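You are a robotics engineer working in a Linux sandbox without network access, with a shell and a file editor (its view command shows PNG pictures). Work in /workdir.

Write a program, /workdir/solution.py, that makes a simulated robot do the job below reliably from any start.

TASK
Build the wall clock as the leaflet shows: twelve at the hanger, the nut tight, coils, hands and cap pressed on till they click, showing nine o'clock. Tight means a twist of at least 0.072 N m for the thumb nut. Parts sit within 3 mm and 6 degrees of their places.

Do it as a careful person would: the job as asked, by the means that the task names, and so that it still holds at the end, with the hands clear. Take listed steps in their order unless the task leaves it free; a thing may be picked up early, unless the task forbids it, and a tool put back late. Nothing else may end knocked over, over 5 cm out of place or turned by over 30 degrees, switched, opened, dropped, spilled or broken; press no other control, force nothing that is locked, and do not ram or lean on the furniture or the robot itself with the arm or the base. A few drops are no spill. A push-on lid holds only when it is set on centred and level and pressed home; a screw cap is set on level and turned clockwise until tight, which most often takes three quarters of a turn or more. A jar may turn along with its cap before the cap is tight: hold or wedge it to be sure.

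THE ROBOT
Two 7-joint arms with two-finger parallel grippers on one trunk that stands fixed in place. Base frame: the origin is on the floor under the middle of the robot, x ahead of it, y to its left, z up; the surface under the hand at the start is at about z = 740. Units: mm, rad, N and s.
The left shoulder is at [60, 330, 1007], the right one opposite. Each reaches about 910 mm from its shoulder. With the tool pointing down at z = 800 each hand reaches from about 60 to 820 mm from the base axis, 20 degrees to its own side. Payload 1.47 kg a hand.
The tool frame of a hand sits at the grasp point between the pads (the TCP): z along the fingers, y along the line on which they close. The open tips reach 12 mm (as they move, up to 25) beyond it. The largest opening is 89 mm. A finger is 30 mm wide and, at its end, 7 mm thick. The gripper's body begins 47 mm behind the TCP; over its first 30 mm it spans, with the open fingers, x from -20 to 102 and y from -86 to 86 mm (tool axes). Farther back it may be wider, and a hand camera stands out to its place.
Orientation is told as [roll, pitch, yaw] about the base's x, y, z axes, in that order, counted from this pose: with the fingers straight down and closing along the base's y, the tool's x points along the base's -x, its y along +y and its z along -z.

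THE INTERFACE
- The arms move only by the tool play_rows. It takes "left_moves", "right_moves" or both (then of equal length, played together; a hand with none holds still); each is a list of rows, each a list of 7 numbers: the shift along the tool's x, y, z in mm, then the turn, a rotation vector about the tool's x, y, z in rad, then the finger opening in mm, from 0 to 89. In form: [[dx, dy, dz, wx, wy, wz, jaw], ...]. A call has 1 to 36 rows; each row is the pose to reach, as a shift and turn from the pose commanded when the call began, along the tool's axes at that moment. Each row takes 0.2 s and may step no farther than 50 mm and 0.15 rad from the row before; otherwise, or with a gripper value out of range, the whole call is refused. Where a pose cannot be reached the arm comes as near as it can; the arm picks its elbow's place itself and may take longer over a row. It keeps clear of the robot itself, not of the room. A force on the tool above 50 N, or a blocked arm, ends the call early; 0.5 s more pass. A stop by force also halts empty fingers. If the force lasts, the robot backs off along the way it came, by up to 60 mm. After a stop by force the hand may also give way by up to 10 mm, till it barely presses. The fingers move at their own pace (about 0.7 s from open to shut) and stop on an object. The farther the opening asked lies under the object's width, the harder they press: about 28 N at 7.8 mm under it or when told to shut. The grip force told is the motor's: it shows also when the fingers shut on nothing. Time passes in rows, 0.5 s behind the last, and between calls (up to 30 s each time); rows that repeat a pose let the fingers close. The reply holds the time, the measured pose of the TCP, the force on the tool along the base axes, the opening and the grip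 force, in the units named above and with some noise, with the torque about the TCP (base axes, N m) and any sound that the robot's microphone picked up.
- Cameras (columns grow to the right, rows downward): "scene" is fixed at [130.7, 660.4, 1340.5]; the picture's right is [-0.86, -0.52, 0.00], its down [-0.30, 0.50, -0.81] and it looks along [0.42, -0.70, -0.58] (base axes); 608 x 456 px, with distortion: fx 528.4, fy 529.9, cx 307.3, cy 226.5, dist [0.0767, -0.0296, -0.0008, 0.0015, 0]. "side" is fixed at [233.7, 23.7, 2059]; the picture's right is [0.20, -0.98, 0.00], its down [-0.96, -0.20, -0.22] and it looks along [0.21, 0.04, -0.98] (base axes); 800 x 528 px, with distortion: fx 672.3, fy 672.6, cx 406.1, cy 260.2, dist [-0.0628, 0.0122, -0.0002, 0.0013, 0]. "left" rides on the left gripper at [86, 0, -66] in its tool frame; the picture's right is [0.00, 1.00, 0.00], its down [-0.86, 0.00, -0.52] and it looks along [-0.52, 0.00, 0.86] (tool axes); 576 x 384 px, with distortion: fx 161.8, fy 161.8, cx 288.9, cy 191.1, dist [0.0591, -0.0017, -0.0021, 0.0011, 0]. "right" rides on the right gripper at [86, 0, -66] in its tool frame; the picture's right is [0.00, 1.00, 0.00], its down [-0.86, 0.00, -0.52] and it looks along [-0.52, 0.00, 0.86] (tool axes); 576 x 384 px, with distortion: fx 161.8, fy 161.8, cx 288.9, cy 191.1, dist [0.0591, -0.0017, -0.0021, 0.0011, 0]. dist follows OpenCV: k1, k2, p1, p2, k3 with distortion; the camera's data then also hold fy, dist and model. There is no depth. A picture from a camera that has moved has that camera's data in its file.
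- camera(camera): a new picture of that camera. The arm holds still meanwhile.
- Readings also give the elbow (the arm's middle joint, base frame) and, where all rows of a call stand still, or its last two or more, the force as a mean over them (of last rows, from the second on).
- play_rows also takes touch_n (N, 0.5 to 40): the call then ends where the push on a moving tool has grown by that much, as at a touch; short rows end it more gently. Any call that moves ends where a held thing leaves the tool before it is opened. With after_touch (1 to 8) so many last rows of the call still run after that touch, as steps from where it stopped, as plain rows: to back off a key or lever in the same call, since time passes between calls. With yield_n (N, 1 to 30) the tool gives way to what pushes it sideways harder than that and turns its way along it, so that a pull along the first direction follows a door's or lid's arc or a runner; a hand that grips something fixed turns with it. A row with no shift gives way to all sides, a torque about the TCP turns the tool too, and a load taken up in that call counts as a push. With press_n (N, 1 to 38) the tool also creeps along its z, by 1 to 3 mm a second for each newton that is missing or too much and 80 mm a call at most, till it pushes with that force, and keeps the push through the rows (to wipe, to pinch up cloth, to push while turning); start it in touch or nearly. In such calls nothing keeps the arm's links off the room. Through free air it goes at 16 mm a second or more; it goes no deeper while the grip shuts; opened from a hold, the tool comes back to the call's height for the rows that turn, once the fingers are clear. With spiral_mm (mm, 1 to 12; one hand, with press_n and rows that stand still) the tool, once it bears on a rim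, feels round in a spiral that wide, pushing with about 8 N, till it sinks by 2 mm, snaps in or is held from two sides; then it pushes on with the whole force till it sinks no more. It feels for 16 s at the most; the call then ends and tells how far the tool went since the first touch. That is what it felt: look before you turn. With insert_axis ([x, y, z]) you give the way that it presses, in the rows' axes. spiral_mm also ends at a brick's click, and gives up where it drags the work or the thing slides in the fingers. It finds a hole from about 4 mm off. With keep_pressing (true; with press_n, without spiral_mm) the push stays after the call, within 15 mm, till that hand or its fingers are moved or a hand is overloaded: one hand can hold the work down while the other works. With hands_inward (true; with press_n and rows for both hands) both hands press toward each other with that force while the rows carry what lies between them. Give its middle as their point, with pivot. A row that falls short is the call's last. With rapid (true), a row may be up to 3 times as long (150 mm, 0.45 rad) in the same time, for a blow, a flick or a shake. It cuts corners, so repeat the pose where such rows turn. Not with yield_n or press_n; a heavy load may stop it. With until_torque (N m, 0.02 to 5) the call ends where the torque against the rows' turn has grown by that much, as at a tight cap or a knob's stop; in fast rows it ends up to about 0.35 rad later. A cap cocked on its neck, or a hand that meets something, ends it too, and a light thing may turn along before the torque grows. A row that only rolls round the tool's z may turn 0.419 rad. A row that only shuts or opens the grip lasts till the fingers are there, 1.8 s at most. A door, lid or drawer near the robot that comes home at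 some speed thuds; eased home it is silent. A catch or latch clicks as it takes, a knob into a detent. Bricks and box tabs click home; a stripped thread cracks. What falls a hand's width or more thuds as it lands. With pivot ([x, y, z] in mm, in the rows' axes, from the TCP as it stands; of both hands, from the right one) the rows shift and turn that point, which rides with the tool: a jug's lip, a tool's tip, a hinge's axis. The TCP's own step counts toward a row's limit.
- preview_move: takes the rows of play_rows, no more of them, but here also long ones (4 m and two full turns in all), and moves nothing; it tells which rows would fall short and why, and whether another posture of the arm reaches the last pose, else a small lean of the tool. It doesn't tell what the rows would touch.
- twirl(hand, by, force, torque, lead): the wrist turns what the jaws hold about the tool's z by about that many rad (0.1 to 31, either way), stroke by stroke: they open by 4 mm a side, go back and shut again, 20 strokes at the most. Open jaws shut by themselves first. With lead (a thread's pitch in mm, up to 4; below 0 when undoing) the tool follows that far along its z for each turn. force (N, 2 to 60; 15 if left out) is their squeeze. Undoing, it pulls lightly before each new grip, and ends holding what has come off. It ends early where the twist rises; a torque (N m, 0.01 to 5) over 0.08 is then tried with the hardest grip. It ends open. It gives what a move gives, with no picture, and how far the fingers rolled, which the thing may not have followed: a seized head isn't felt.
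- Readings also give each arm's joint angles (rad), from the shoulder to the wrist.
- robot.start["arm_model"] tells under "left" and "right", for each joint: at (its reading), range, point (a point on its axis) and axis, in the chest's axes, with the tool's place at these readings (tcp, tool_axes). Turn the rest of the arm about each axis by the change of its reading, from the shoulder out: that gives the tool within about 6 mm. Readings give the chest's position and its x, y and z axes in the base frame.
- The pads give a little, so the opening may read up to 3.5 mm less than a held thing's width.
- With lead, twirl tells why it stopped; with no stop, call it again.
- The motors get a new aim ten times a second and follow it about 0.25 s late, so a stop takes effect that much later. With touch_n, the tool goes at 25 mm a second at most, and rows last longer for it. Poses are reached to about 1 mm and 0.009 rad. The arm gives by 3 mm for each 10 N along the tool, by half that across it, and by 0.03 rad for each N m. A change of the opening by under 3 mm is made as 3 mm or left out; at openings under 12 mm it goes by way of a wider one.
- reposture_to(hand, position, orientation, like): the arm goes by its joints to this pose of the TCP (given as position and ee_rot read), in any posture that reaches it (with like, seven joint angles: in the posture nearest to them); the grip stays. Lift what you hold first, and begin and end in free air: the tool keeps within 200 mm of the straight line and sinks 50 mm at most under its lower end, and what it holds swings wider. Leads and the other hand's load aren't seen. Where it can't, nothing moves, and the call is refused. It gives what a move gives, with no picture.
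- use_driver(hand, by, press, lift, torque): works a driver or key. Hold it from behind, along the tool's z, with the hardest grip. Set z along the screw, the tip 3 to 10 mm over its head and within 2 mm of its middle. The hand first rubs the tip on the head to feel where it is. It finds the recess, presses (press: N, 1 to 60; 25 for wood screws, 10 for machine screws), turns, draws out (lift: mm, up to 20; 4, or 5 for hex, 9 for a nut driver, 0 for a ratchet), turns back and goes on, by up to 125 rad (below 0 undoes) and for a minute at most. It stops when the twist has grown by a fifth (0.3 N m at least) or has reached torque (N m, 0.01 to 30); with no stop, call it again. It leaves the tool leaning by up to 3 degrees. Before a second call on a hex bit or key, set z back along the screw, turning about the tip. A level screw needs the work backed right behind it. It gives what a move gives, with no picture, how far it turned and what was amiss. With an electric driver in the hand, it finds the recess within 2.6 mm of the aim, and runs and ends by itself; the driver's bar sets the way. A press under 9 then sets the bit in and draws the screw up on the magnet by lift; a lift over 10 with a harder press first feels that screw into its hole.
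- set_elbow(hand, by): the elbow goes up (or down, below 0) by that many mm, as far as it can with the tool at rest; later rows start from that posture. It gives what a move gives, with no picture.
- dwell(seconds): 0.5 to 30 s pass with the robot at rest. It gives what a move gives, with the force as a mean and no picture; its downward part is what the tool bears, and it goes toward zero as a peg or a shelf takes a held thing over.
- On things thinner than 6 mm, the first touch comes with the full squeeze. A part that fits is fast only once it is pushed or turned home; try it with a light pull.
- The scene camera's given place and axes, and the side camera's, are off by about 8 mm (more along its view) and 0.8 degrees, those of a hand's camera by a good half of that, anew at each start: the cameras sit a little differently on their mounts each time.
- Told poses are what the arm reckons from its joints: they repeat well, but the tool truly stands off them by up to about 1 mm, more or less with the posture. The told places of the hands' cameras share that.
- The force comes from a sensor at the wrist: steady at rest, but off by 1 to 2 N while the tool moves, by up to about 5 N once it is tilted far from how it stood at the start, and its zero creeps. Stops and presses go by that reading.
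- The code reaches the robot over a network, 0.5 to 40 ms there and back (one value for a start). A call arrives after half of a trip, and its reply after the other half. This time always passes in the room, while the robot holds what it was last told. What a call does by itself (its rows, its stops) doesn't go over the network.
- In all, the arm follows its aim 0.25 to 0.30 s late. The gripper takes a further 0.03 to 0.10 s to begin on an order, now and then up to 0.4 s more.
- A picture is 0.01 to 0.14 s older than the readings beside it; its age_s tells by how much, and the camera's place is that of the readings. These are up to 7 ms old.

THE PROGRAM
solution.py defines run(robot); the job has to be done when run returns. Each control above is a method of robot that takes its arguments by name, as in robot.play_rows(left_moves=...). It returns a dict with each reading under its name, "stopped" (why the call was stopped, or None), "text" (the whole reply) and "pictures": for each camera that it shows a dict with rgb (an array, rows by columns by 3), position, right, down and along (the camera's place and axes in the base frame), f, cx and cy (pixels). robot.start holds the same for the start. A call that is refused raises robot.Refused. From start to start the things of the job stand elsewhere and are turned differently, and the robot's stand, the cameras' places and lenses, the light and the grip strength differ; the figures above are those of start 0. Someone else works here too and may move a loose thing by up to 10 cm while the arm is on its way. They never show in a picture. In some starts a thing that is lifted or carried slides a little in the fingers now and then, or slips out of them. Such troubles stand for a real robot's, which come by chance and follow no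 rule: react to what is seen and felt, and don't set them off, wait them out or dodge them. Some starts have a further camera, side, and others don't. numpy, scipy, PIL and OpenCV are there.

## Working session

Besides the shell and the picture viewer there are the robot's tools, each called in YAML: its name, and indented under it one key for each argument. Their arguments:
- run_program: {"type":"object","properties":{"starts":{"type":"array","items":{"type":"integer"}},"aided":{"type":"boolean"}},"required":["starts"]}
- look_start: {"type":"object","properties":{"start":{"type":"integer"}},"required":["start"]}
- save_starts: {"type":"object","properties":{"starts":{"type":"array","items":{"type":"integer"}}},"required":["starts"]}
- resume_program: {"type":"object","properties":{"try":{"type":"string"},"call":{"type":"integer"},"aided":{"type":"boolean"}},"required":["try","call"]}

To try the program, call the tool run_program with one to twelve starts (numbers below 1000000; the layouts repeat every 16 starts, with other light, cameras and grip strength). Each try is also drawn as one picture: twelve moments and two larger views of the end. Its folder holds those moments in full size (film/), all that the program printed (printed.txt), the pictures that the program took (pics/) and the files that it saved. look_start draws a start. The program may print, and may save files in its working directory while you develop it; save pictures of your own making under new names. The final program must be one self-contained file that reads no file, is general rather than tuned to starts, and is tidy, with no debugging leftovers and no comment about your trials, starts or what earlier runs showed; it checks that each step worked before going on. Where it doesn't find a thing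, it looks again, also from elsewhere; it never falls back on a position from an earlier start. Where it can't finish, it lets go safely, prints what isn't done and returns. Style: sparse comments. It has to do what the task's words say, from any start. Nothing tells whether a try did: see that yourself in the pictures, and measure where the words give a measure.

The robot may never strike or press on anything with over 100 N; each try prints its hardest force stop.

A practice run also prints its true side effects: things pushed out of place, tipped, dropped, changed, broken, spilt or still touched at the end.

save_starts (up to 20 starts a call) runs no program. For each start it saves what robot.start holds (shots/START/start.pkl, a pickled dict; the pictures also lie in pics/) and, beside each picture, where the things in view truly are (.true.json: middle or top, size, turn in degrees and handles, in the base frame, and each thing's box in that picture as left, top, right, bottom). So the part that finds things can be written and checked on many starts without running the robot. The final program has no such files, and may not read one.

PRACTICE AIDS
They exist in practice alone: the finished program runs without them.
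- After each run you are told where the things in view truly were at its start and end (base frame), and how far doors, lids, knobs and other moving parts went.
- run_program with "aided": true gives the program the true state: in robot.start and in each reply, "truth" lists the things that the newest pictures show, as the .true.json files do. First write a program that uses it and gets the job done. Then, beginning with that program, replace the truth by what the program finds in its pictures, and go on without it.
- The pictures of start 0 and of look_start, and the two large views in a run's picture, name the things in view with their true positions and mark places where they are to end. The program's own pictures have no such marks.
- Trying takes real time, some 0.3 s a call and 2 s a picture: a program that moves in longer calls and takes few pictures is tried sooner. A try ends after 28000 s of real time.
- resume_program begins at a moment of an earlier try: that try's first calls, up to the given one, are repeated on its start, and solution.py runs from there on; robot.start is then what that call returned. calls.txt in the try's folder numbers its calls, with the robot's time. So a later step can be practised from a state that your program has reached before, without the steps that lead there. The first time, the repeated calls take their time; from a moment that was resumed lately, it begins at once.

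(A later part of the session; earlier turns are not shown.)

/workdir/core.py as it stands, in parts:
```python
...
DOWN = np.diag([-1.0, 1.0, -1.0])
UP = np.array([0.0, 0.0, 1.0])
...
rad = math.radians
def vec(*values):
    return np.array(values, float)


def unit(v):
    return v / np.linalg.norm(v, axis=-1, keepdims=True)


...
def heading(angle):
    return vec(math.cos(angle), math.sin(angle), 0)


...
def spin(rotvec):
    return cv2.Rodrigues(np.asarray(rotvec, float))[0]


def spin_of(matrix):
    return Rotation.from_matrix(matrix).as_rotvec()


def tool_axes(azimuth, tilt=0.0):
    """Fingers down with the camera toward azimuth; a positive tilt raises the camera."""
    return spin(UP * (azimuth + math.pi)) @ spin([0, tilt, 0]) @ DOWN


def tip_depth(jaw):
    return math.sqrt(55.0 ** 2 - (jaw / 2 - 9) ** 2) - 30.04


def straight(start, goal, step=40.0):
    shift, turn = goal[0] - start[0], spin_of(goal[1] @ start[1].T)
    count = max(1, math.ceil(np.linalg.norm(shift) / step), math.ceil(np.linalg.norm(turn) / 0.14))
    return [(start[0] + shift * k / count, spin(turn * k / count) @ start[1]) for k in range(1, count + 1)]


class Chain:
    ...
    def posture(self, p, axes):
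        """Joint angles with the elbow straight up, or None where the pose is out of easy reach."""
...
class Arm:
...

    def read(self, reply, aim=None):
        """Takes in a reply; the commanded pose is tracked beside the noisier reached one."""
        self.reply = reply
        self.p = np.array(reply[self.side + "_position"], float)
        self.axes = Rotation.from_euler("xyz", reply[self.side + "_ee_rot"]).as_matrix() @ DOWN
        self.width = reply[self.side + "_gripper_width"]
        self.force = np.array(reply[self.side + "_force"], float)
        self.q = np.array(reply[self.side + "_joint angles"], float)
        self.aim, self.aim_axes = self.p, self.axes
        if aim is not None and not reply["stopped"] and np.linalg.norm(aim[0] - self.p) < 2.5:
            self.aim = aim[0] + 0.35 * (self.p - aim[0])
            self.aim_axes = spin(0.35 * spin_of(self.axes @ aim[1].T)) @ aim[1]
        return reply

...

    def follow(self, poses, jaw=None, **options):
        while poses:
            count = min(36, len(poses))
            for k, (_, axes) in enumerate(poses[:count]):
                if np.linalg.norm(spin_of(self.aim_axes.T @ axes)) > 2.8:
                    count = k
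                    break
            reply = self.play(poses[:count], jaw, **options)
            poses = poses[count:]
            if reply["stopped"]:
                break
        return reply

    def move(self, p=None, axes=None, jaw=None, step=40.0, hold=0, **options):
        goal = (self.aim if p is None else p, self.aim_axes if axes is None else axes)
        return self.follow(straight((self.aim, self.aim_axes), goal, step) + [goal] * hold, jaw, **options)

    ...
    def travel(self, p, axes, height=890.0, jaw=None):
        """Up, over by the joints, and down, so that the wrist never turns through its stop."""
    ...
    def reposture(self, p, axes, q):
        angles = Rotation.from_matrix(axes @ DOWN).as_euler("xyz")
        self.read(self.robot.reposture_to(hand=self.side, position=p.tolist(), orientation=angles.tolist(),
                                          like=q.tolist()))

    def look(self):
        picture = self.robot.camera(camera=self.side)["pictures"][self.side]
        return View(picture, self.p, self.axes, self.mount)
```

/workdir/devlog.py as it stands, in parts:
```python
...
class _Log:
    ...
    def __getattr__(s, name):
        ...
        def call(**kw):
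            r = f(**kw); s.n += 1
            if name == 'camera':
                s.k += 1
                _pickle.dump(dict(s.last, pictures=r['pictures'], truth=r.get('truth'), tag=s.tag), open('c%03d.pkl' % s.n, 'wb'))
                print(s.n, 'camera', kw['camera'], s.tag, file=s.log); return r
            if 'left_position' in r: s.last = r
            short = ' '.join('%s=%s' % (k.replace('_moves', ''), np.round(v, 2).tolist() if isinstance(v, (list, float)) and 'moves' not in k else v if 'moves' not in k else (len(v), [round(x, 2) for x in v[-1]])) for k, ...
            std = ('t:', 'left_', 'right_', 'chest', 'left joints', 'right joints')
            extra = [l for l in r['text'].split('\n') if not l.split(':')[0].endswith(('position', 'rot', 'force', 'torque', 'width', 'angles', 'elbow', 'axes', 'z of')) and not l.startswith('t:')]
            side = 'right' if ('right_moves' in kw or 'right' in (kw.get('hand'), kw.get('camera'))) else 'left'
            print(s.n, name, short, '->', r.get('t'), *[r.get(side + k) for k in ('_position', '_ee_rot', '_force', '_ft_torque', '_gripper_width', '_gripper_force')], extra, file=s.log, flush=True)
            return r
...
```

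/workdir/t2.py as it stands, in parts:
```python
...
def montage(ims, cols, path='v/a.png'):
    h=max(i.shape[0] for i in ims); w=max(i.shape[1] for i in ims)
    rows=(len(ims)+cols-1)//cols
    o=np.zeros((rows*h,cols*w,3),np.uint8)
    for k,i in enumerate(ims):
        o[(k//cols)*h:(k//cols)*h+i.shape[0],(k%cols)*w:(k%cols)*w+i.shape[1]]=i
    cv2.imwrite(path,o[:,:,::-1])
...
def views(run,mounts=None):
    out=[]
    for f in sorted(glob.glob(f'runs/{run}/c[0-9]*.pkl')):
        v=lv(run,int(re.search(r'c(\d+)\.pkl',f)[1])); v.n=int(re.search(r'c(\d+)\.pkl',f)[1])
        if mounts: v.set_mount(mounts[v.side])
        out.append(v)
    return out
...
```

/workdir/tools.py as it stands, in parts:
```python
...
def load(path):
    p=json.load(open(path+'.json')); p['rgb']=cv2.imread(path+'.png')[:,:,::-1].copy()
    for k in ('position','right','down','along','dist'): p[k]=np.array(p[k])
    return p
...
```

```bash
cd /workdir && cut -c1-260 runs/009_start10/log.txt | grep -v camera | sed -n 3,30p; python3 -c "
from t2 import *
vs=[v for v in views('009_start10') if v.side=='left'] if 0 else None
import pickle,glob
ims=[]
for f in sorted(glob.glob('runs/009_start10/c[0-9]*.pkl')):
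    r=pickle.load(open(f,'rb')); ims.append(r['pictures']['left']['rgb'][60:330,120:460])
montage(ims,4)
"
```

```text
3 play_rows left=(16, [333.69, 200.36, 112.96, -0.0, 0.0, -0.42, 80.0]) -> 11.6 [761.3, 160.2, 836.6] [0.002, 0.005, -2.719] [0.3, 0.3, 0.7] [-0.04, 0.05, 0.0] 80.0 0.0 []
5 play_rows left=(4, [1.21, 0.78, 52.03, 0.0, 0.0, 0.0, 80.0]) -> 13.2 [765.2, 159.3, 784.2] [0.002, 0.005, -2.721] [-0.1, 0.2, 0.1] [-0.04, -0.01, 0.0] 80.0 0.1 []
7 play_rows left=(3, [0.0, 0.0, 0.0, 0.0, 0.0, 0.0, 0.0]) -> 14.8 [764.8, 159.4, 785.0] [0.002, 0.005, -2.719] [0.1, -0.1, 0.1] [0.0, 0.0, 0.0] 56.0 27.9 []
9 play_rows left=(2, [-0.58, -0.68, -59.94, 0.0, 0.0, 0.0, 0.0]) -> 16.6 [763.0, 160.0, 825.0] [0.003, 0.007, -2.719] [0.3, -0.2, -0.2] [0.02, 0.06, 0.0] 56.0 27.7 ['left hand out of reach, approached as far as the arm can: row 2 (row 2: the arm is stretched; 
11 play_rows left=(19, [-156.97, -48.65, 14.18, -0.01, -0.01, 1.99, 0.0]) -> 21.2 [600.4, 140.4, 810.2] [0.002, 0.005, 1.571] [0.1, 0.2, -0.4] [-0.04, 0.02, 0.0] 56.0 27.6 []
13 play_rows left=(12, [0.1, 0.12, 23.22, 0.0, 0.0, 0.0, 0.0]) touch_n=4 -> 24.0 [600.9, 140.3, 792.9] [0.003, 0.005, 1.571] [0.0, -0.4, 0.6] [-0.09, 0.04, -0.01] 56.0 28.3 ["stopped in row 11 (left hand): the force on the tool changed by as much as was asked;
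16 play_rows left=(3, [0.0, 0.0, 0.0, 0.0, 0.0, 0.0, 66.0]) -> 26.2 [599.7, 140.0, 791.9] [0.003, 0.005, 1.571] [0.0, 0.3, 0.1] [-0.05, 0.0, 0.0] 66.0 0.2 []
17 play_rows left=(2, [0.53, 0.68, -67.02, 0.0, 0.0, 0.0, 66.0]) -> 27.1 [598.7, 140.3, 858.1] [0.003, 0.005, 1.571] [0.1, 0.3, -0.1] [-0.03, 0.01, 0.0] 66.0 0.0 []
20 play_rows left=(11, [-244.23, -102.21, 35.22, 0.0, -0.0, -0.7, 26.0]) -> 30.1 [702.0, 383.6, 823.6] [-0.002, 0.002, 2.262] [0.0, -0.1, -0.5] [0.02, 0.0, 0.0] 26.0 0.0 []
22 play_rows left=(4, [-0.26, -0.0, 30.45, 0.0, 0.0, 0.0, 26.0]) -> 31.4 [702.3, 384.0, 792.8] [-0.002, 0.002, 2.262] [0.2, 0.2, 0.3] [-0.04, 0.03, 0.0] 26.0 0.0 []
23 play_rows left=(3, [0.0, 0.0, 0.0, 0.0, 0.0, 0.0, 0.0]) -> 33.0 [702.1, 384.0, 792.6] [-0.002, 0.002, 2.26] [0.1, 0.1, 0.2] [0.0, 0.03, -0.02] 8.0 28.3 []
25 play_rows left=(9, [-0.2, 0.11, -59.79, 0.0, 0.0, 0.0, 0.0]) -> 35.4 [702.1, 383.9, 852.6] [-0.003, 0.002, 2.262] [0.1, 0.1, -0.6] [0.01, -0.02, 0.0] 8.0 27.9 []
28 play_rows left=(11, [69.19, 179.14, 5.86, -0.0, -0.0, -0.88, 0.0]) -> 39.0 [608.8, 216.5, 846.0] [0.001, 0.0, -3.14] [0.1, 0.2, -0.3] [0.01, 0.01, 0.01] 8.0 28.0 []
31 play_rows left=(22, [-0.28, -0.02, 42.89, 0.0, 0.0, 0.0, 0.0]) touch_n=3 -> 43.1 [609.3, 216.2, 816.4] [0.003, -0.002, -3.14] [0.0, 0.2, -0.6] [0.01, 0.01, 0.0] 8.0 28.0 ["stopped in row 18 (left hand): the force on the tool changed by as much as was asked;
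34 play_rows left=(3, [0.0, 0.0, 0.0, 0.0, 0.0, 0.0, 20.0]) -> 44.5 [609.4, 216.3, 816.5] [0.001, 0.0, -3.14] [0.2, 0.2, 0.0] [-0.04, 0.03, 0.0] 20.0 0.1 []
35 play_rows left=(2, [-1.41, -0.13, -59.88, 0.0, 0.0, 0.0, 20.0]) -> 45.5 [607.2, 215.6, 875.7] [0.001, -0.002, -3.14] [0.1, 0.1, -0.1] [-0.02, 0.03, 0.0] 20.0 0.0 []Traceback (most recent call last):
  File "<string>", line 7, in <module>
    r=pickle.load(open(f,'rb')); ims.append(r['pictures']['left']['rgb'][60:330,120:460])
                                            ~~~~~~~~~~~~~^^^^^^^^
KeyError: 'left'
```

View /workdir/v/a.png

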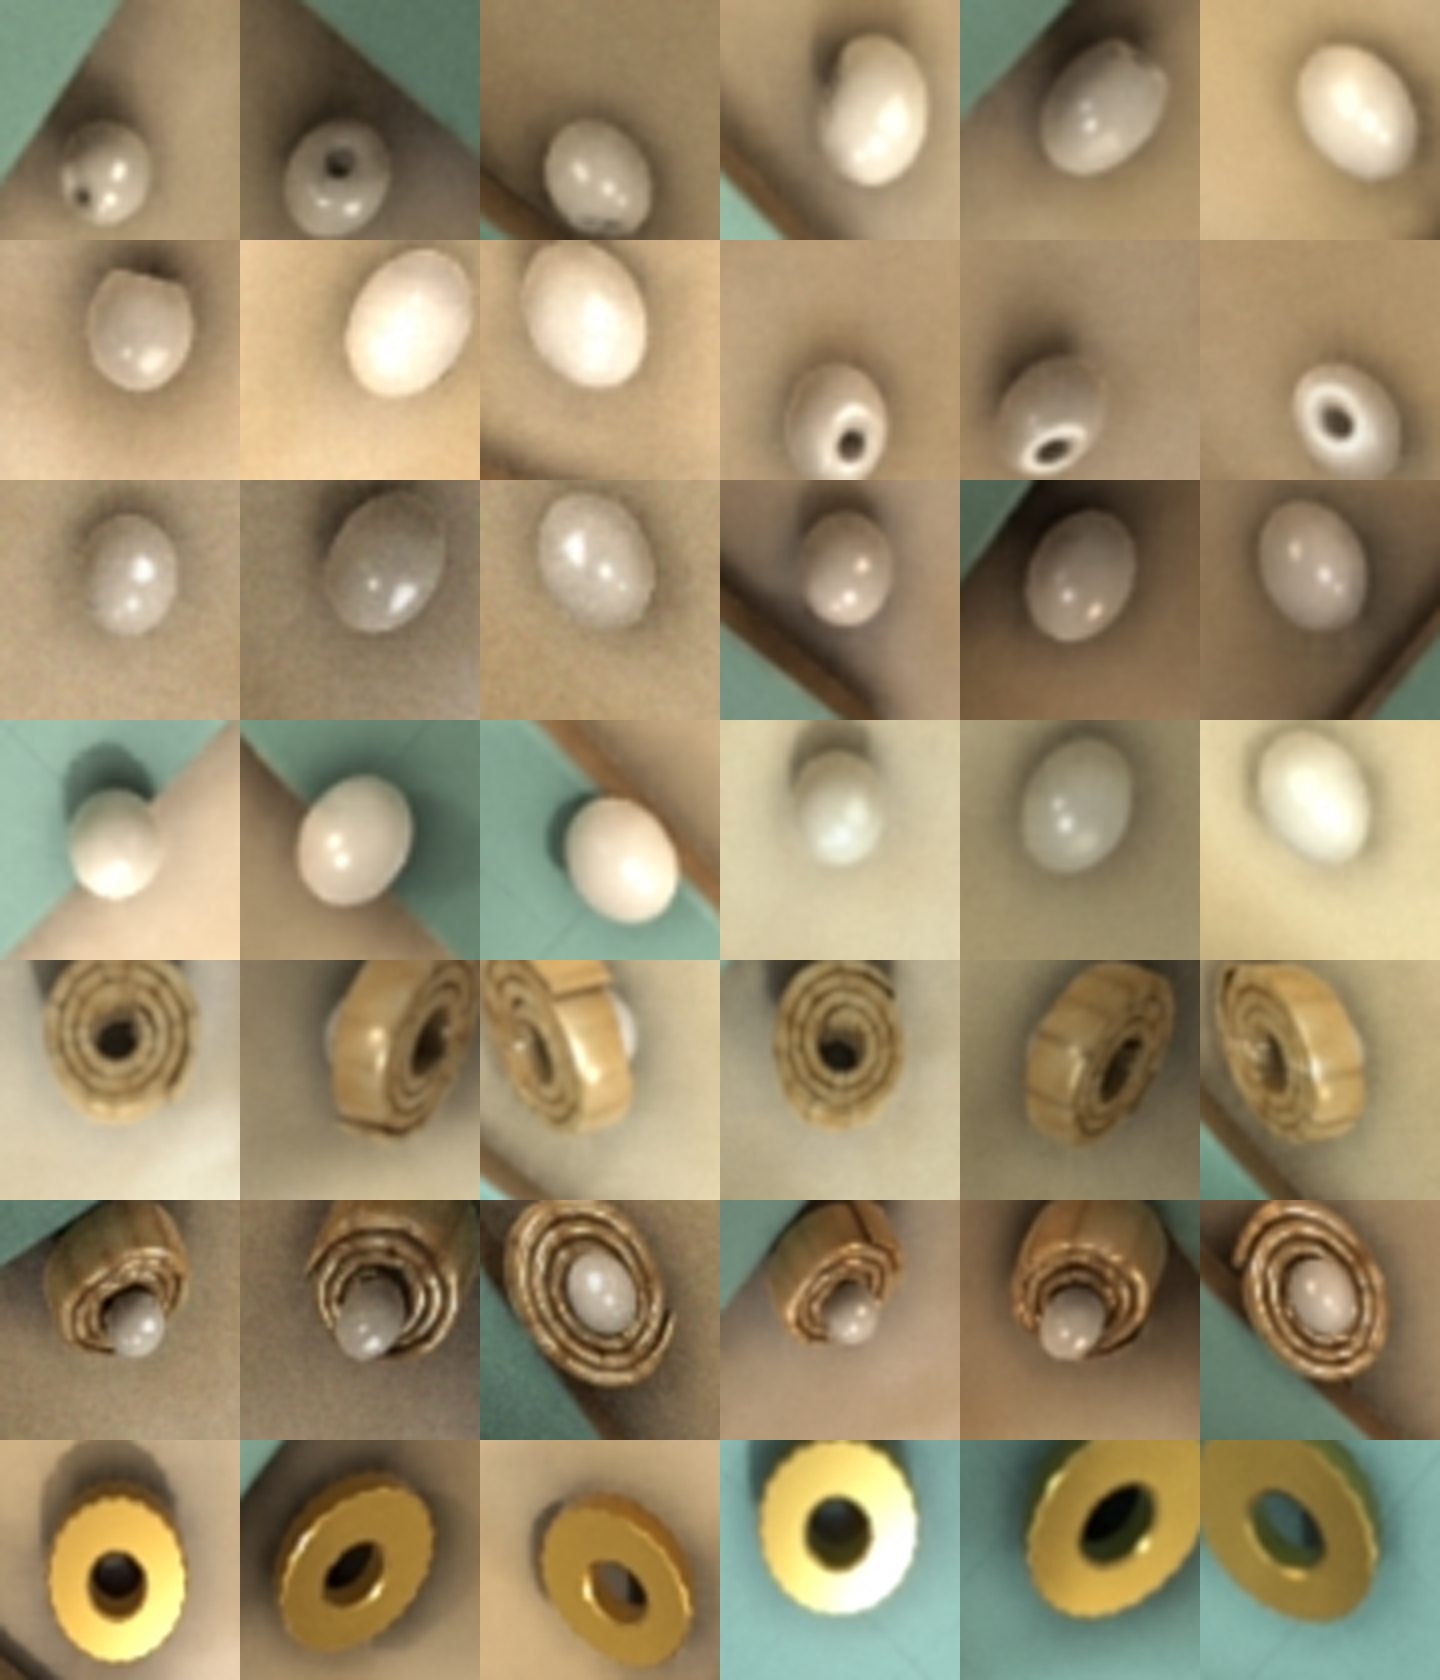

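```bash
cd /workdir && cat > film.py <<'EOF'
from t2 import *
import sys
run=sys.argv[1]; lo,hi=int(sys.argv[2]),int(sys.argv[3]); box=eval(sys.argv[4]) if len(sys.argv)>4 else (60,330,120,460); S=float(sys.argv[5]) if len(sys.argv)>5 else 1
ims=[]
for f in sorted(glob.glob(f'runs/{run}/c[0-9]*.pkl')):
    n=int(re.search(r'c(\d+)\.pkl',f)[1])
    if not lo<=n<=hi: continue
    r=pickle.load(open(f,'rb')); k=list(r['pictures'])[0]
    if k not in('left','right'): continue
    im=cv2.resize(np.ascontiguousarray(r['pictures'][k]['rgb'][box[0]:box[1],box[2]:box[3]]),None,fx=S,fy=S,interpolation=cv2.INTER_CUBIC)
    cv2.putText(im,f"{n} {r['tag']}"[:34],(3,12),0,0.42,(255,255,0),1); ims.append(im)
montage(ims,max(1,min(len(ims),1400//ims[0].shape[1])))
EOF
python3 film.py 009_start10 0 99; grep -o "stopped in row.*" runs/009_start10/log.txt | head -2;  grep -o "left hand out of.*" runs/009_start10/log.txt | head -2
```

```text
stopped in row 11 (left hand): the force on the tool changed by as much as was asked; the commanded pose now lies on the row's line, as far along as the tool got"]
stopped in row 18 (left hand): the force on the tool changed by as much as was asked; the commanded pose now lies on the row's line, as far along as the tool got"]
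left hand out of reach, approached as far as the arm can: row 2 (row 2: the arm is stretched; short by 20.0 mm and 0.0 rad)']
```

View /workdir/v/a.png

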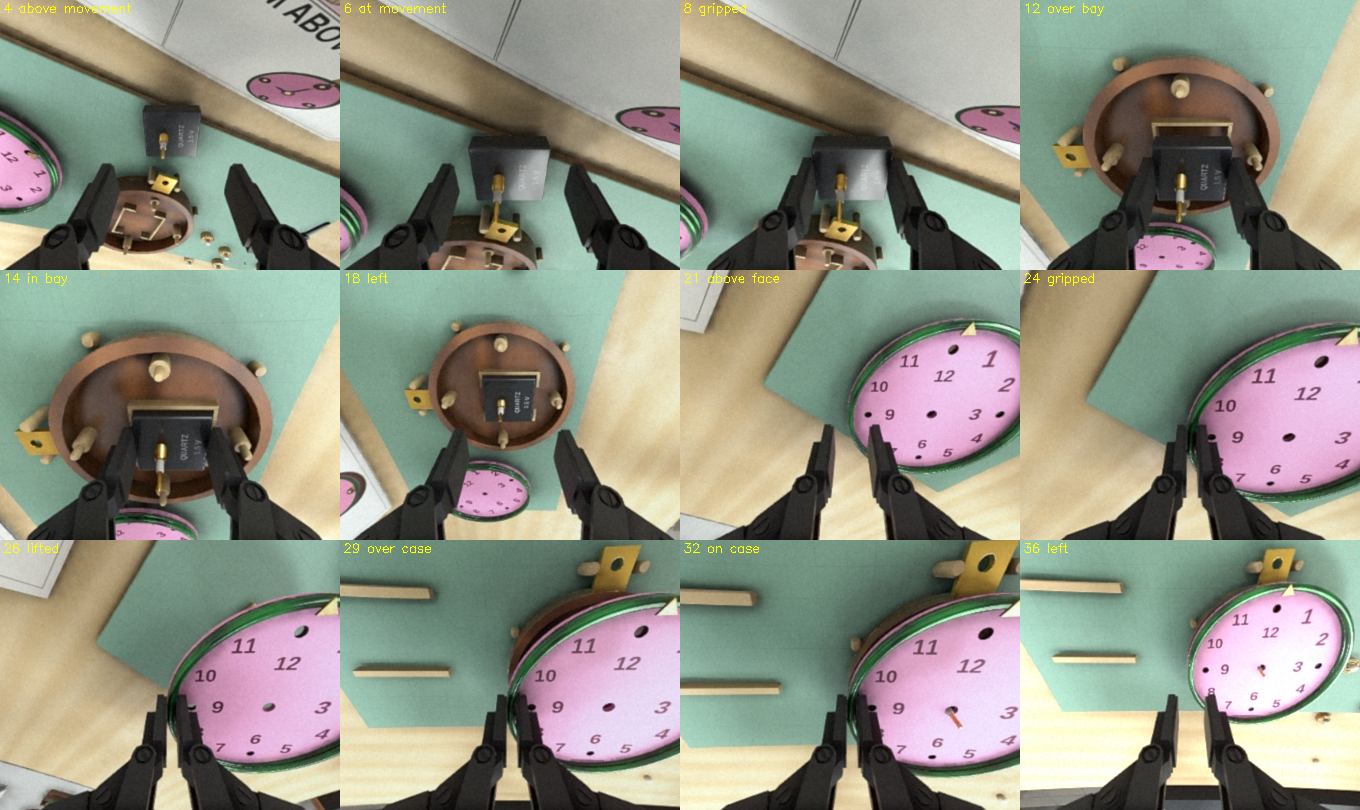

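```bash
cd /workdir
cat > e3.py <<'EOF'

def run(robot):
    L = Arm(robot, 'left')
    np.set_printoptions(precision=2, suppress=True, linewidth=150)
    p0, R = vec(450, 360, 880), tool_axes(0)
    L.reposture(p0, R, L.chain.posture(p0, R))
    cmd = p0.copy(); rng = np.random.default_rng(0)
    def go(rows, **kw):
        nonlocal cmd
        r = robot.play_rows(left_moves=[[*map(float, R.T @ d), 0, 0, 0, 30] for d in rows], **kw); L.read(r); cmd = cmd + rows[-1]
        return L.p - cmd
    print('first', L.p - cmd)
    for size in (0.05, 0.2, 0.5, 1, 2, 5, 20):
        e = []
        for k in range(10):
            d = unit(rng.normal(size=3)) * size; e.append(go([d]))
        e = np.array(e); print(size, 'mean', e.mean(0), 'sd', e.std(0), 'step sd', np.diff(e, axis=0).std(0))
    for k in range(4):
        a = go([vec(0, 0, 0)]); b = go([vec(0, 0, 0)] * 3, press_n=3); print('press', a, b, L.reply['stopped'], L.reply['t'], L.reply['text'].split('\n')[-1][:300])
        cmd[2] = L.p[2]; go([UP * (880 - cmd[2]) * s for s in (0.33, 0.66, 1)])
    for k in range(3):
        a = go([vec(0, 0, 0)]); b = go([vec(0, 0, 0)] * 3, press_n=10, spiral_mm=3); print('spiral', a, b, L.reply['stopped'], L.reply['t'], L.reply['text'].split('\n')[-1][:300])
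        cmd[2] = L.p[2]; go([UP * (880 - cmd[2]) * s for s in (0.33, 0.66, 1)])
    print(L.reply.keys())
EOF
cat core.py e3.py devlog.py > solution.py
```

```text
(no output)
```

run_program:
  starts: [10]
  aided: true

```text
start 10: the program ran to its end; ended at 113 s after 92 calls; force stops 0; side effects: none; picture: runs/010_start10/film.png
truly, at the start (base frame, mm): clock movement middle [763.0, 160.0, 776.0], turned 24.0 degrees; pink clock face middle [643.0, 335.0, 768.0], turned -140.0 degrees; hour coil middle [483.0, -9.0, 748.0], turned 17.0 degrees; hour coil middle [520.0, -52.0, 760.0], turned 154.0 degrees; hour coil middle [593.0, 15.0, 760.0], turned -90.0 degrees; hour coil middle [564.0, -40.0, 760.0], turned 110.0 degrees; thumb nut middle [548.0, -137.0, 756.0], turned -118.0 degrees; hour hand middle [656.0, -41.0, 755.0], turned -41.0 degrees; minute hand middle [686.0, -126.0, 755.0], turned -96.0 degrees; pearl cap middle [356.0, -45.0, 746.0], turned -52.0 degrees; clock case middle [621.0, 140.0, 769.0], turned -90.0 degrees; green work board middle [643.0, 140.0, 757.0], turned -90.0 degrees
truly, at the end (base frame, mm): clock movement middle [763.0, 160.0, 776.0], turned 24.0 degrees; pink clock face middle [643.0, 335.0, 768.0], turned -140.0 degrees; hour coil middle [483.0, -9.0, 748.0], turned 17.0 degrees; hour coil middle [520.0, -52.0, 760.0], turned 154.0 degrees; hour coil middle [593.0, 15.0, 760.0], turned -90.0 degrees; hour coil middle [564.0, -40.0, 760.0], turned 110.0 degrees; thumb nut middle [548.0, -137.0, 756.0], turned -118.0 degrees; hour hand middle [656.0, -41.0, 755.0], turned -41.0 degrees; minute hand middle [686.0, -126.0, 755.0], turned -96.0 degrees; pearl cap middle [356.0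, -45.0, 746.0], turned -52.0 degrees; clock case middle [621.0, 140.0, 769.0], turned -90.0 degrees; green work board middle [643.0, 140.0, 757.0], turned -90.0 degrees
first [0.  0.3 0.4]
0.05 mean [0.21 0.25 0.28] sd [0.04 0.02 0.04] step sd [0.04 0.03 0.05]
0.2 mean [ 0.21  0.21 -0.12] sd [0.13 0.13 0.25] step sd [0.14 0.1  0.07]
0.5 mean [0.32 0.1  0.09] sd [0.39 0.26 0.34] step sd [0.42 0.28 0.3 ]
1 mean [ 0.1   0.19 -0.14] sd [0.33 0.28 0.28] step sd [0.54 0.47 0.45]
2 mean [-0.09  0.01  0.18] sd [0.27 0.25 0.3 ] step sd [0.41 0.44 0.4 ]
5 mean [-0.19  0.15  0.35] sd [0.33 0.19 0.33] step sd [0.52 0.35 0.42]
20 mean [-0.3   0.04  0.22] sd [0.36 0.38 0.31] step sd [0.45 0.61 0.53]
press [ 0.04  0.14 -0.  ] [-1.16 -0.06 -3.7 ] None 59.5 chest axes: [[1.0, 0.0, 0.0], [0.0, 1.0, 0.0], [0.0, 0.0, 1.0]]
press [0.14 0.24 0.4 ] [-0.06  0.14 -2.9 ] None 62.5 chest axes: [[1.0, 0.0, 0.0], [0.0, 1.0, 0.0], [0.0, 0.0, 1.0]]
press [-0.56  0.14  0.1 ] [-0.26  0.14 -4.3 ] None 65.6 chest axes: [[1.0, 0.0, 0.0], [0.0, 1.0, 0.0], [0.0, 0.0, 1.0]]
press [-0.46  0.14  0.1 ] [-0.46  0.14 -3.3 ] None 68.7 chest axes: [[1.0, 0.0, 0.0], [0.0, 1.0, 0.0], [0.0, 0.0, 1.0]]
spiral [-0.56  0.14  0.1 ] [ -0.36   0.64 -80.1 ] None 83.2 chest axes: [[1.0, 0.0, 0.0], [0.0, 1.0, 0.0], [0.0, 0.0, 1.0]]
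spiral [-0.56 -0.06  0.5 ] [ -0.56   0.34 -79.9 ] None 97.6 chest axes: [[1.0, 0.0, 0.0], [0.0, 1.0, 0.0], [0.0, 0.0, 1.0]]
spiral [-0.86  0.04  0.3 ] [ -0.76  -0.16 -80.1 ] None 112.1 chest axes: [[1.0, 0.0, 0.0], [0.0, 1.0, 0.0], [0.0, 0.0, 1.0]]
dict_keys(['stopped', 'text', 't', 'left_position', 'left_ee_rot', 'left_force', 'left_ft_torque', 'left_gripper_width', 'left_gripper_force', 'left_joint angles', 'left_elbow', 'right_position', 'right_ee_rot', 'right_force', 'right_ft_torque', 'right_gripper_width', 'right_gripper_force', 'right_joint angles', 'right_elbow', "left joints allow a turn about the tool's z of", 'chest position', 'chest axes', 'truth', 'pictures'])
```

```bash
cd /workdir && python3 - <<'EOF'
s=open('core.py').read()
old=s[s.index('    def read(self, reply, aim=None):'):s.index('    def follow(self')]
new='''    def read(self, reply, path=None):
        """Takes in a reply. Rows count from the commanded pose, so that is tracked beside the reached one."""
        self.reply = reply
        self.p = np.array(reply[self.side + "_position"], float)
        self.axes = Rotation.from_euler("xyz", reply[self.side + "_ee_rot"]).as_matrix() @ DOWN
        self.width = reply[self.side + "_gripper_width"]
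        self.force = np.array(reply[self.side + "_force"], float)
        self.q = np.array(reply[self.side + "_joint angles"], float)
        aim = None
        if path and "out of reach" not in reply["text"]:
            aim = path[-1]
            if reply["stopped"]:
                fine = [pose for a, b in zip(path, path[1:]) for pose in straight(a, b, 0.25)]
                aim = min(fine, key=lambda pose: np.linalg.norm(pose[0] - self.p))
        if aim is None or np.linalg.norm(aim[0] - self.p) > 2.5:
            self.aim, self.aim_axes, self.doubt = self.p, self.axes, 1.0
        elif np.linalg.norm(aim[0] - path[0][0]) > 0.3 or len(path) == 1:
            share = self.doubt / (self.doubt + 1)
            self.aim = aim[0] + share * (self.p - aim[0])
            self.aim_axes = spin(share * spin_of(self.axes @ aim[1].T)) @ aim[1]
            self.doubt = share + 0.03
        else:
            self.aim, self.aim_axes = aim
        return reply

    def play(self, poses, jaw=None, **options):
        self.jaw = self.jaw if jaw is None else float(np.clip(jaw, 0, 89))
        rows = [[*map(float, self.aim_axes.T @ (p - self.aim)), *map(float, spin_of(self.aim_axes.T @ axes)), self.jaw]
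                for p, axes in poses]
        path = None if "press_n" in options else [(self.aim, self.aim_axes)] + poses
        return self.read(self.robot.play_rows(**{self.side + "_moves": rows}, **options), path)

'''
s=s.replace(old,new)
s=s.replace('''        self.read(self.robot.reposture_to(hand=self.side, position=p.tolist(), orientation=angles.tolist(),
                                          like=q.tolist()))''','''        reply = self.robot.reposture_to(hand=self.side, position=p.tolist(), orientation=angles.tolist(), like=q.tolist())
        self.doubt = 0.2
        self.read(reply, [(p, axes)])''')
open('core.py','w').write(s)
d=open('devlog.py').read()
d=d.replace("'axes', 'z of'))","'axes', 'z of', 'truth'))")
open('devlog.py','w').write(d)
EOF
cat > e2.py <<'EOF'

def run(robot):
    L, Rr = Arm(robot, 'left'), Arm(robot, 'right')
    np.set_printoptions(precision=2, suppress=True, linewidth=150)
    T = robot.start['truth']
    get = lambda n: [t for t in T if t['name'] == n]
    C = lambda t: np.array(t['centre'], float)
    case = C(get('clock case')[0]) - vec(13, 0, 0); face = C(get('pink clock face')[0])
    home = {'left': vec(430, 360, 950), 'right': vec(330, -330, 950)}
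    for A in (Rr, L):
        A.reposture(home[A.side], tool_axes(0), A.chain.posture(home[A.side], tool_axes(0)))
    def shot(tag):
        robot.tag = tag; L.look()
    def truth(name, near=None):
        r = robot.camera(camera='left')
        print('   ', name, [(t['centre'], t['yaw'], t['tilt'], t['foot_top_z']) for t in r['truth'] if t['name'] == name and (near is None or np.linalg.norm((C(t)-near)[:2]) < 30)])
    def say(tag):
        print(tag, L.p, L.force, L.width, [l for l in L.reply['text'].split('\n') if not l.startswith(('t:', 'left_', 'right_', 'chest', 'left joints', 'right joints'))])
    m = get('clock movement')[0]; c = C(m)
    az = rad(m['yaw']); R = tool_axes(az)
    p = vec(c[0], c[1], 752 + 10 + tip_depth(56))
    L.travel(p + 30 * UP, R, jaw=80)
    L.move(p, step=15); L.move(jaw=0, hold=2)
    R = tool_axes(rad(-90)); q = vec(case[0] - 8, case[1], p[2] + 8)
    L.travel(q + 20 * UP, R, height=870)
    L.move(q - 3 * UP, step=2, touch_n=4); say('bay')
    L.move(jaw=66, hold=2); L.move(q + 70 * UP); truth('clock movement')
    g = rad(-50 + 90)
    R = tool_axes(g - rad(90)); p = face + 76 * heading(g); p[2] = 767 + tip_depth(10)
    L.travel(p + 30 * UP, R, jaw=26)
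    L.move(p, step=10); L.move(jaw=0, hold=2)
    L.move(p + 60 * UP, step=10)
    R = tool_axes(0); q = vec(case[0], case[1] + 76, p[2] + 14)
    L.travel(q + 40 * UP, R, height=870); truth('pink clock face')
    L.move(q + 17 * UP, step=5)
    L.move(hold=2, press_n=6, spiral_mm=3); say('face'); print(q); truth('pink clock face')
    L.move(jaw=20, hold=2); L.move(q + 70 * UP); shot('left'); truth('pink clock face'); truth('clock movement')
    for k, t in enumerate(get('hour coil')):
        c = C(t); foot = t['foot_top_z'][0]; a = k * math.pi / 2
        az = 0 if k != 0 else math.pi / 2
        R = tool_axes(rad(20)); p = vec(c[0], c[1], foot + 2 + tip_depth(22)) - 7 * heading(rad(20))
        L.travel(p + 20 * UP, R, jaw=36); L.move(p, step=10); L.move(jaw=0, hold=2); say('coil gripped')
        R = tool_axes(a); q = case + 53 * heading(a); q[2] = p[2] - foot + 780
        L.travel(q + 12 * UP, R, height=870); shot('over pin'); truth('hour coil', q)
        L.move(hold=2, press_n=(10, 15, 20, 30)[k], spiral_mm=3); say('coil pressed'); print(q); truth('hour coil', q)
        L.move(jaw=28, hold=2); L.move(q + 50 * UP); truth('hour coil', q)
    t = get('thumb nut')[0]; c = C(t); foot = t['foot_top_z'][0]
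    R = tool_axes(0); p = vec(c[0], c[1], foot + 1.5 + tip_depth(22))
    L.travel(p + 20 * UP, R, jaw=36); L.move(p, step=10); L.move(jaw=0, hold=2); say('nut gripped')
    q = vec(case[0], case[1], p[2] - foot + 780)
    L.travel(q + 35 * UP, R, height=870); shot('over shaft'); L.move(q + 13 * UP, step=2, touch_n=3); say('nut'); print(q); truth('thumb nut')
    L.move(hold=2, press_n=6, spiral_mm=3); say('nut set'); truth('thumb nut')
    for k in range(3):
        L.read(robot.twirl(hand='left', by=12, force=20, torque=0.12, lead=1.0)); L.jaw = L.width; say('twirl'); truth('thumb nut')
    L.move(L.p + 50 * UP); shot('after')
EOF
cat core.py e2.py devlog.py > solution.py
```

```text
(no output)
```

run_program:
  starts: [10]
  aided: true

```text
start 10: the program ran to its end; ended at 316 s after 89 calls; force stops 0; side effects: none; picture: runs/011_start10/film.png
truly, at the start (base frame, mm): clock movement middle [763.0, 160.0, 776.0], turned 24.0 degrees; pink clock face middle [643.0, 335.0, 768.0], turned -140.0 degrees; hour coil middle [483.0, -9.0, 748.0], turned 17.0 degrees; hour coil middle [520.0, -52.0, 760.0], turned 154.0 degrees; hour coil middle [593.0, 15.0, 760.0], turned -90.0 degrees; hour coil middle [564.0, -40.0, 760.0], turned 110.0 degrees; thumb nut middle [548.0, -137.0, 756.0], turned -118.0 degrees; hour hand middle [656.0, -41.0, 755.0], turned -41.0 degrees; minute hand middle [686.0, -126.0, 755.0], turned -96.0 degrees; pearl cap middle [356.0, -45.0, 746.0], turned -52.0 degrees; clock case middle [621.0, 140.0, 769.0], turned -90.0 degrees; green work board middle [643.0, 140.0, 757.0], turned -90.0 degrees
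truly, at the end (base frame, mm): clock movement middle [598.0, 140.0, 784.0], turned -91.0 degrees; pink clock face middle [606.0, 140.0, 782.0], turned -90.0 degrees; hour coil middle [666.0, 139.0, 790.0], turned -4.0 degrees; hour coil middle [606.0, 200.0, 790.0], turned -136.0 degrees; hour coil middle [546.0, 140.0, 788.0], turned 68.0 degrees; hour coil middle [606.0, 80.0, 788.0], turned 0.0 degrees; thumb nut middle [606.0, 140.0, 784.0], turned -10.0 degrees; hour hand middle [656.0, -41.0, 755.0], turned -41.0 degrees; minute hand middle [686.0, -126.0, 755.0], turned -96.0 degrees; pearl cap middle [356.0, -45.0, 746.0], turned -52.0 degrees; clock case middle [619.0, 140.0, 769.0], turned -90.0 degrees; green work board middle [643.0, 140.0, 757.0], turned -90.0 degrees; clock leaflet middle [924.0, 195.0, 873.0], turned -93.0 degrees
    hour coil [([666.0, 140.0, 790.0], -3.0, 0, [781.0, 798.0])]
coil gripped [513.2 -54.4 779. ] [ 0.  -0.5  0. ] 22.0 []
    hour coil [([608.0, 201.0, 800.0], -136.0, 0, [792.0, 808.0])]
coil pressed [606.5 193.6 807.6] [ 0.7 -1.4  5.9] 22.0 ['the left tool went since the first touch: [-1.1, 1.1, -2.2]']
[608.   193.   806.92]
    hour coil [([606.0, 201.0, 789.0], -136.0, 0, [781.0, 798.0])]
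    hour coil [([606.0, 201.0, 790.0], -136.0, 0, [781.0, 798.0])]
coil gripped [586.7  12.2 778.8] [-0.2 -0.1  0.3] 20.4 []
    hour coil [([548.0, 140.0, 801.0], 69.0, 2, [793.0, 810.0])]
coil pressed [558.7 140.5 805.5] [-0.2  0.   0.6] 20.4 ['the left tool went since the first touch: [3.9, 0.3, -1.8]', 'heard: snap', 'stopped in row 3 (left hand): it sank and bears again, or is held from two sides; the commanded pose is now the measured one']
[555.   140.   806.92]
    hour coil [([551.0, 140.0, 788.0], 68.0, 0, [780.0, 797.0])]
    hour coil [([551.0, 140.0, 788.0], 68.0, 0, [780.0, 797.0])]
coil gripped [557.9 -42.3 779. ] [0.2 0.2 0.3] 22.0 []
    hour coil [([608.0, 80.0, 801.0], 0.0, 0, [793.0, 809.0])]
coil pressed [609.7  87.1 805.2] [ 0.8 -0.1  1.2] 22.0 ['the left tool went since the first touch: [1.4, 0.8, -6.9]', 'heard: snap', 'stopped in row 3 (left hand): it sank and bears again, or is held from two sides; the commanded pose is now the measured one']
[608.    87.   806.92]
    hour coil [([610.0, 80.0, 788.0], 0.0, 0, [780.0, 797.0])]
    hour coil [([610.0, 80.0, 788.0], 0.0, 0, [780.0, 797.0])]
nut gripped [ 548.4 -136.7  778.7] [-0.2  0.   0.5] 21.6 []
nut [608.5 140.2 819.3] [-0.2  0.   0.1] 21.6 []
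[608.   140.   806.42]
    thumb nut [([609.0, 140.0, 797.0], -118.0, 0, [792.0, 801.0])]
nut set [605.3 140.3 811.3] [0.6 0.3 0.8] 21.6 ['the left tool went since the first touch: [-4.3, 0.5, 0.0]', 'stopped in row 3 (left hand): it sank and bears again, or is held from two sides; the commanded pose is now the measured one']
    thumb nut [([605.0, 140.0, 789.0], -118.0, 0, [785.0, 793.0])]
twirl [605.3 140.6 809.9] [-0.1  0.  -0.2] 33.6 ['fingers rolled: 12.008', 'strokes: 5']
    thumb nut [([606.0, 140.0, 787.0], -82.0, 0, [783.0, 791.0])]
twirl [604.8 140.9 809.7] [-0.3  0.2  0.5] 33.2 ['fingers rolled: 12.008', 'strokes: 5']
    thumb nut [([605.0, 141.0, 786.0], -43.0, 0, [782.0, 790.0])]
twirl [604.7 140.5 809.8] [ 0.2  0.3 -0.2] 32.0 ['fingers rolled: 12.008', 'strokes: 6']
    thumb nut [([606.0, 140.0, 784.0], -10.0, 0, [780.0, 788.0])]
```

```bash
cd /workdir && head -14 runs/011_start10/printed.txt; grep -n "spiral\|twirl" runs/011_start10/log.txt | cut -c1-200; python3 film.py 011_start10 25 99 "(90,330,150,430)"
```

```text
bay [600.4 139.7 791.1] [0.1 0.2 0.4] 56.0 ["stopped in row 12 (left hand): the force on the tool changed by as much as was asked; the commanded pose now lies on the row's line, as far along as the tool got"]
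    clock movement [([600.0, 140.0, 784.0], -90.0, 0, [760.0, 809.0])]
    pink clock face [([608.0, 140.0, 823.0], -89.0, 0, [816.0, 830.0])]
face [608.3 214.8 805.6] [1.2 2.2 6. ] 8.0 ['the left tool went since the first touch: [-0.2, -1.5, -0.1]']
[608.   216.   805.81]
    pink clock face [([609.0, 138.0, 783.0], -89.0, 0, [776.0, 789.0])]
    pink clock face [([609.0, 138.0, 782.0], -88.0, 0, [776.0, 789.0])]
    clock movement [([601.0, 138.0, 784.0], -88.0, 0, [760.0, 809.0])]
coil gripped [475.9 -11.2 767.7] [ 0.2 -0.2 -0.1] 22.0 []
    hour coil [([669.0, 139.0, 800.0], -3.0, 0, [792.0, 808.0])]
coil pressed [657.7 140.8 808.9] [0.8 0.6 1.3] 22.0 ['the left tool went since the first touch: [-3.6, 0.5, 0.0]', 'stopped in row 3 (left hand): it sank and bears again, or is held from two sides; the commanded pose is now the measured one']
[661.   140.   806.92]
    hour coil [([666.0, 140.0, 790.0], -4.0, 1, [781.0, 798.0])]
    hour coil [([666.0, 140.0, 790.0], -3.0, 0, [781.0, 798.0])]
20:20 play_rows left=(3, [0.0, 0.0, 0.0, 0.0, 0.0, 0.0, 0.0]) press_n=6 spiral_mm=3 -> 57.0 [608.3, 214.8, 805.6] [0.004, 0.003, -3.119] [1.2, 2.2, 6.0] [0.06, -0.01, -0.13] 8.0 28.1 ['the left tool w
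33:33 play_rows left=(3, [0.0, 0.0, 0.0, 0.0, 0.0, 0.0, 0.0]) press_n=10 spiral_mm=3 -> 79.6 [657.7, 140.8, 808.9] [0.004, 0.021, 3.133] [0.8, 0.6, 1.3] [-0.01, 0.0, 0.0] 22.0 27.6 ['the left tool wen
44:44 play_rows left=(3, [0.0, 0.0, 0.0, 0.0, 0.0, 0.0, 0.0]) press_n=15 spiral_mm=3 -> 108.6 [606.5, 193.6, 807.6] [-0.003, 0.009, -1.572] [0.7, -1.4, 5.9] [-0.03, -0.04, -0.01] 22.0 28.1 ['the left 
56:56 play_rows left=(3, [0.0, 0.0, 0.0, 0.0, 0.0, 0.0, 0.0]) press_n=20 spiral_mm=3 -> 136.3 [558.7, 140.5, 805.5] [-0.004, 0.022, 0.009] [-0.2, 0.0, 0.6] [0.0, -0.03, 0.01] 20.4 28.0 ['the left tool
68:68 play_rows left=(3, [0.0, 0.0, 0.0, 0.0, 0.0, 0.0, 0.0]) press_n=30 spiral_mm=3 -> 157.5 [609.7, 87.1, 805.2] [-0.002, 0.007, 1.569] [0.8, -0.1, 1.2] [0.06, 0.08, -0.01] 22.0 28.0 ['the left tool
80:80 play_rows left=(3, [0.0, 0.0, 0.0, 0.0, 0.0, 0.0, 0.0]) press_n=6 spiral_mm=3 -> 180.2 [605.3, 140.3, 811.3] [0.003, 0.014, 3.136] [0.6, 0.3, 0.8] [0.06, -0.01, 0.0] 21.6 27.1 ['the left tool we
82:82 twirl hand=left by=12 force=20 torque=0.12 lead=1.0 -> 219.0 [605.3, 140.6, 809.9] [-0.028, -0.014, 0.562] [-0.1, 0.0, -0.2] [-0.01, -0.02, 0.0] 33.6 0.0 ['fingers rolled: 12.008', 'strokes: 5']
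84:84 twirl hand=left by=12 force=20 torque=0.12 lead=1.0 -> 266.9 [604.8, 140.9, 809.7] [-0.033, 0.003, 1.128] [-0.3, 0.2, 0.5] [-0.03, -0.05, 0.01] 33.2 0.1 ['fingers rolled: 12.008', 'strokes: 5']
86:86 twirl hand=left by=12 force=20 torque=0.12 lead=1.0 -> 314.8 [604.7, 140.5, 809.8] [-0.047, 0.021, 1.689] [0.2, 0.3, -0.2] [-0.05, 0.02, 0.0] 32.0 0.1 ['fingers rolled: 12.008', 'strokes: 6']
```

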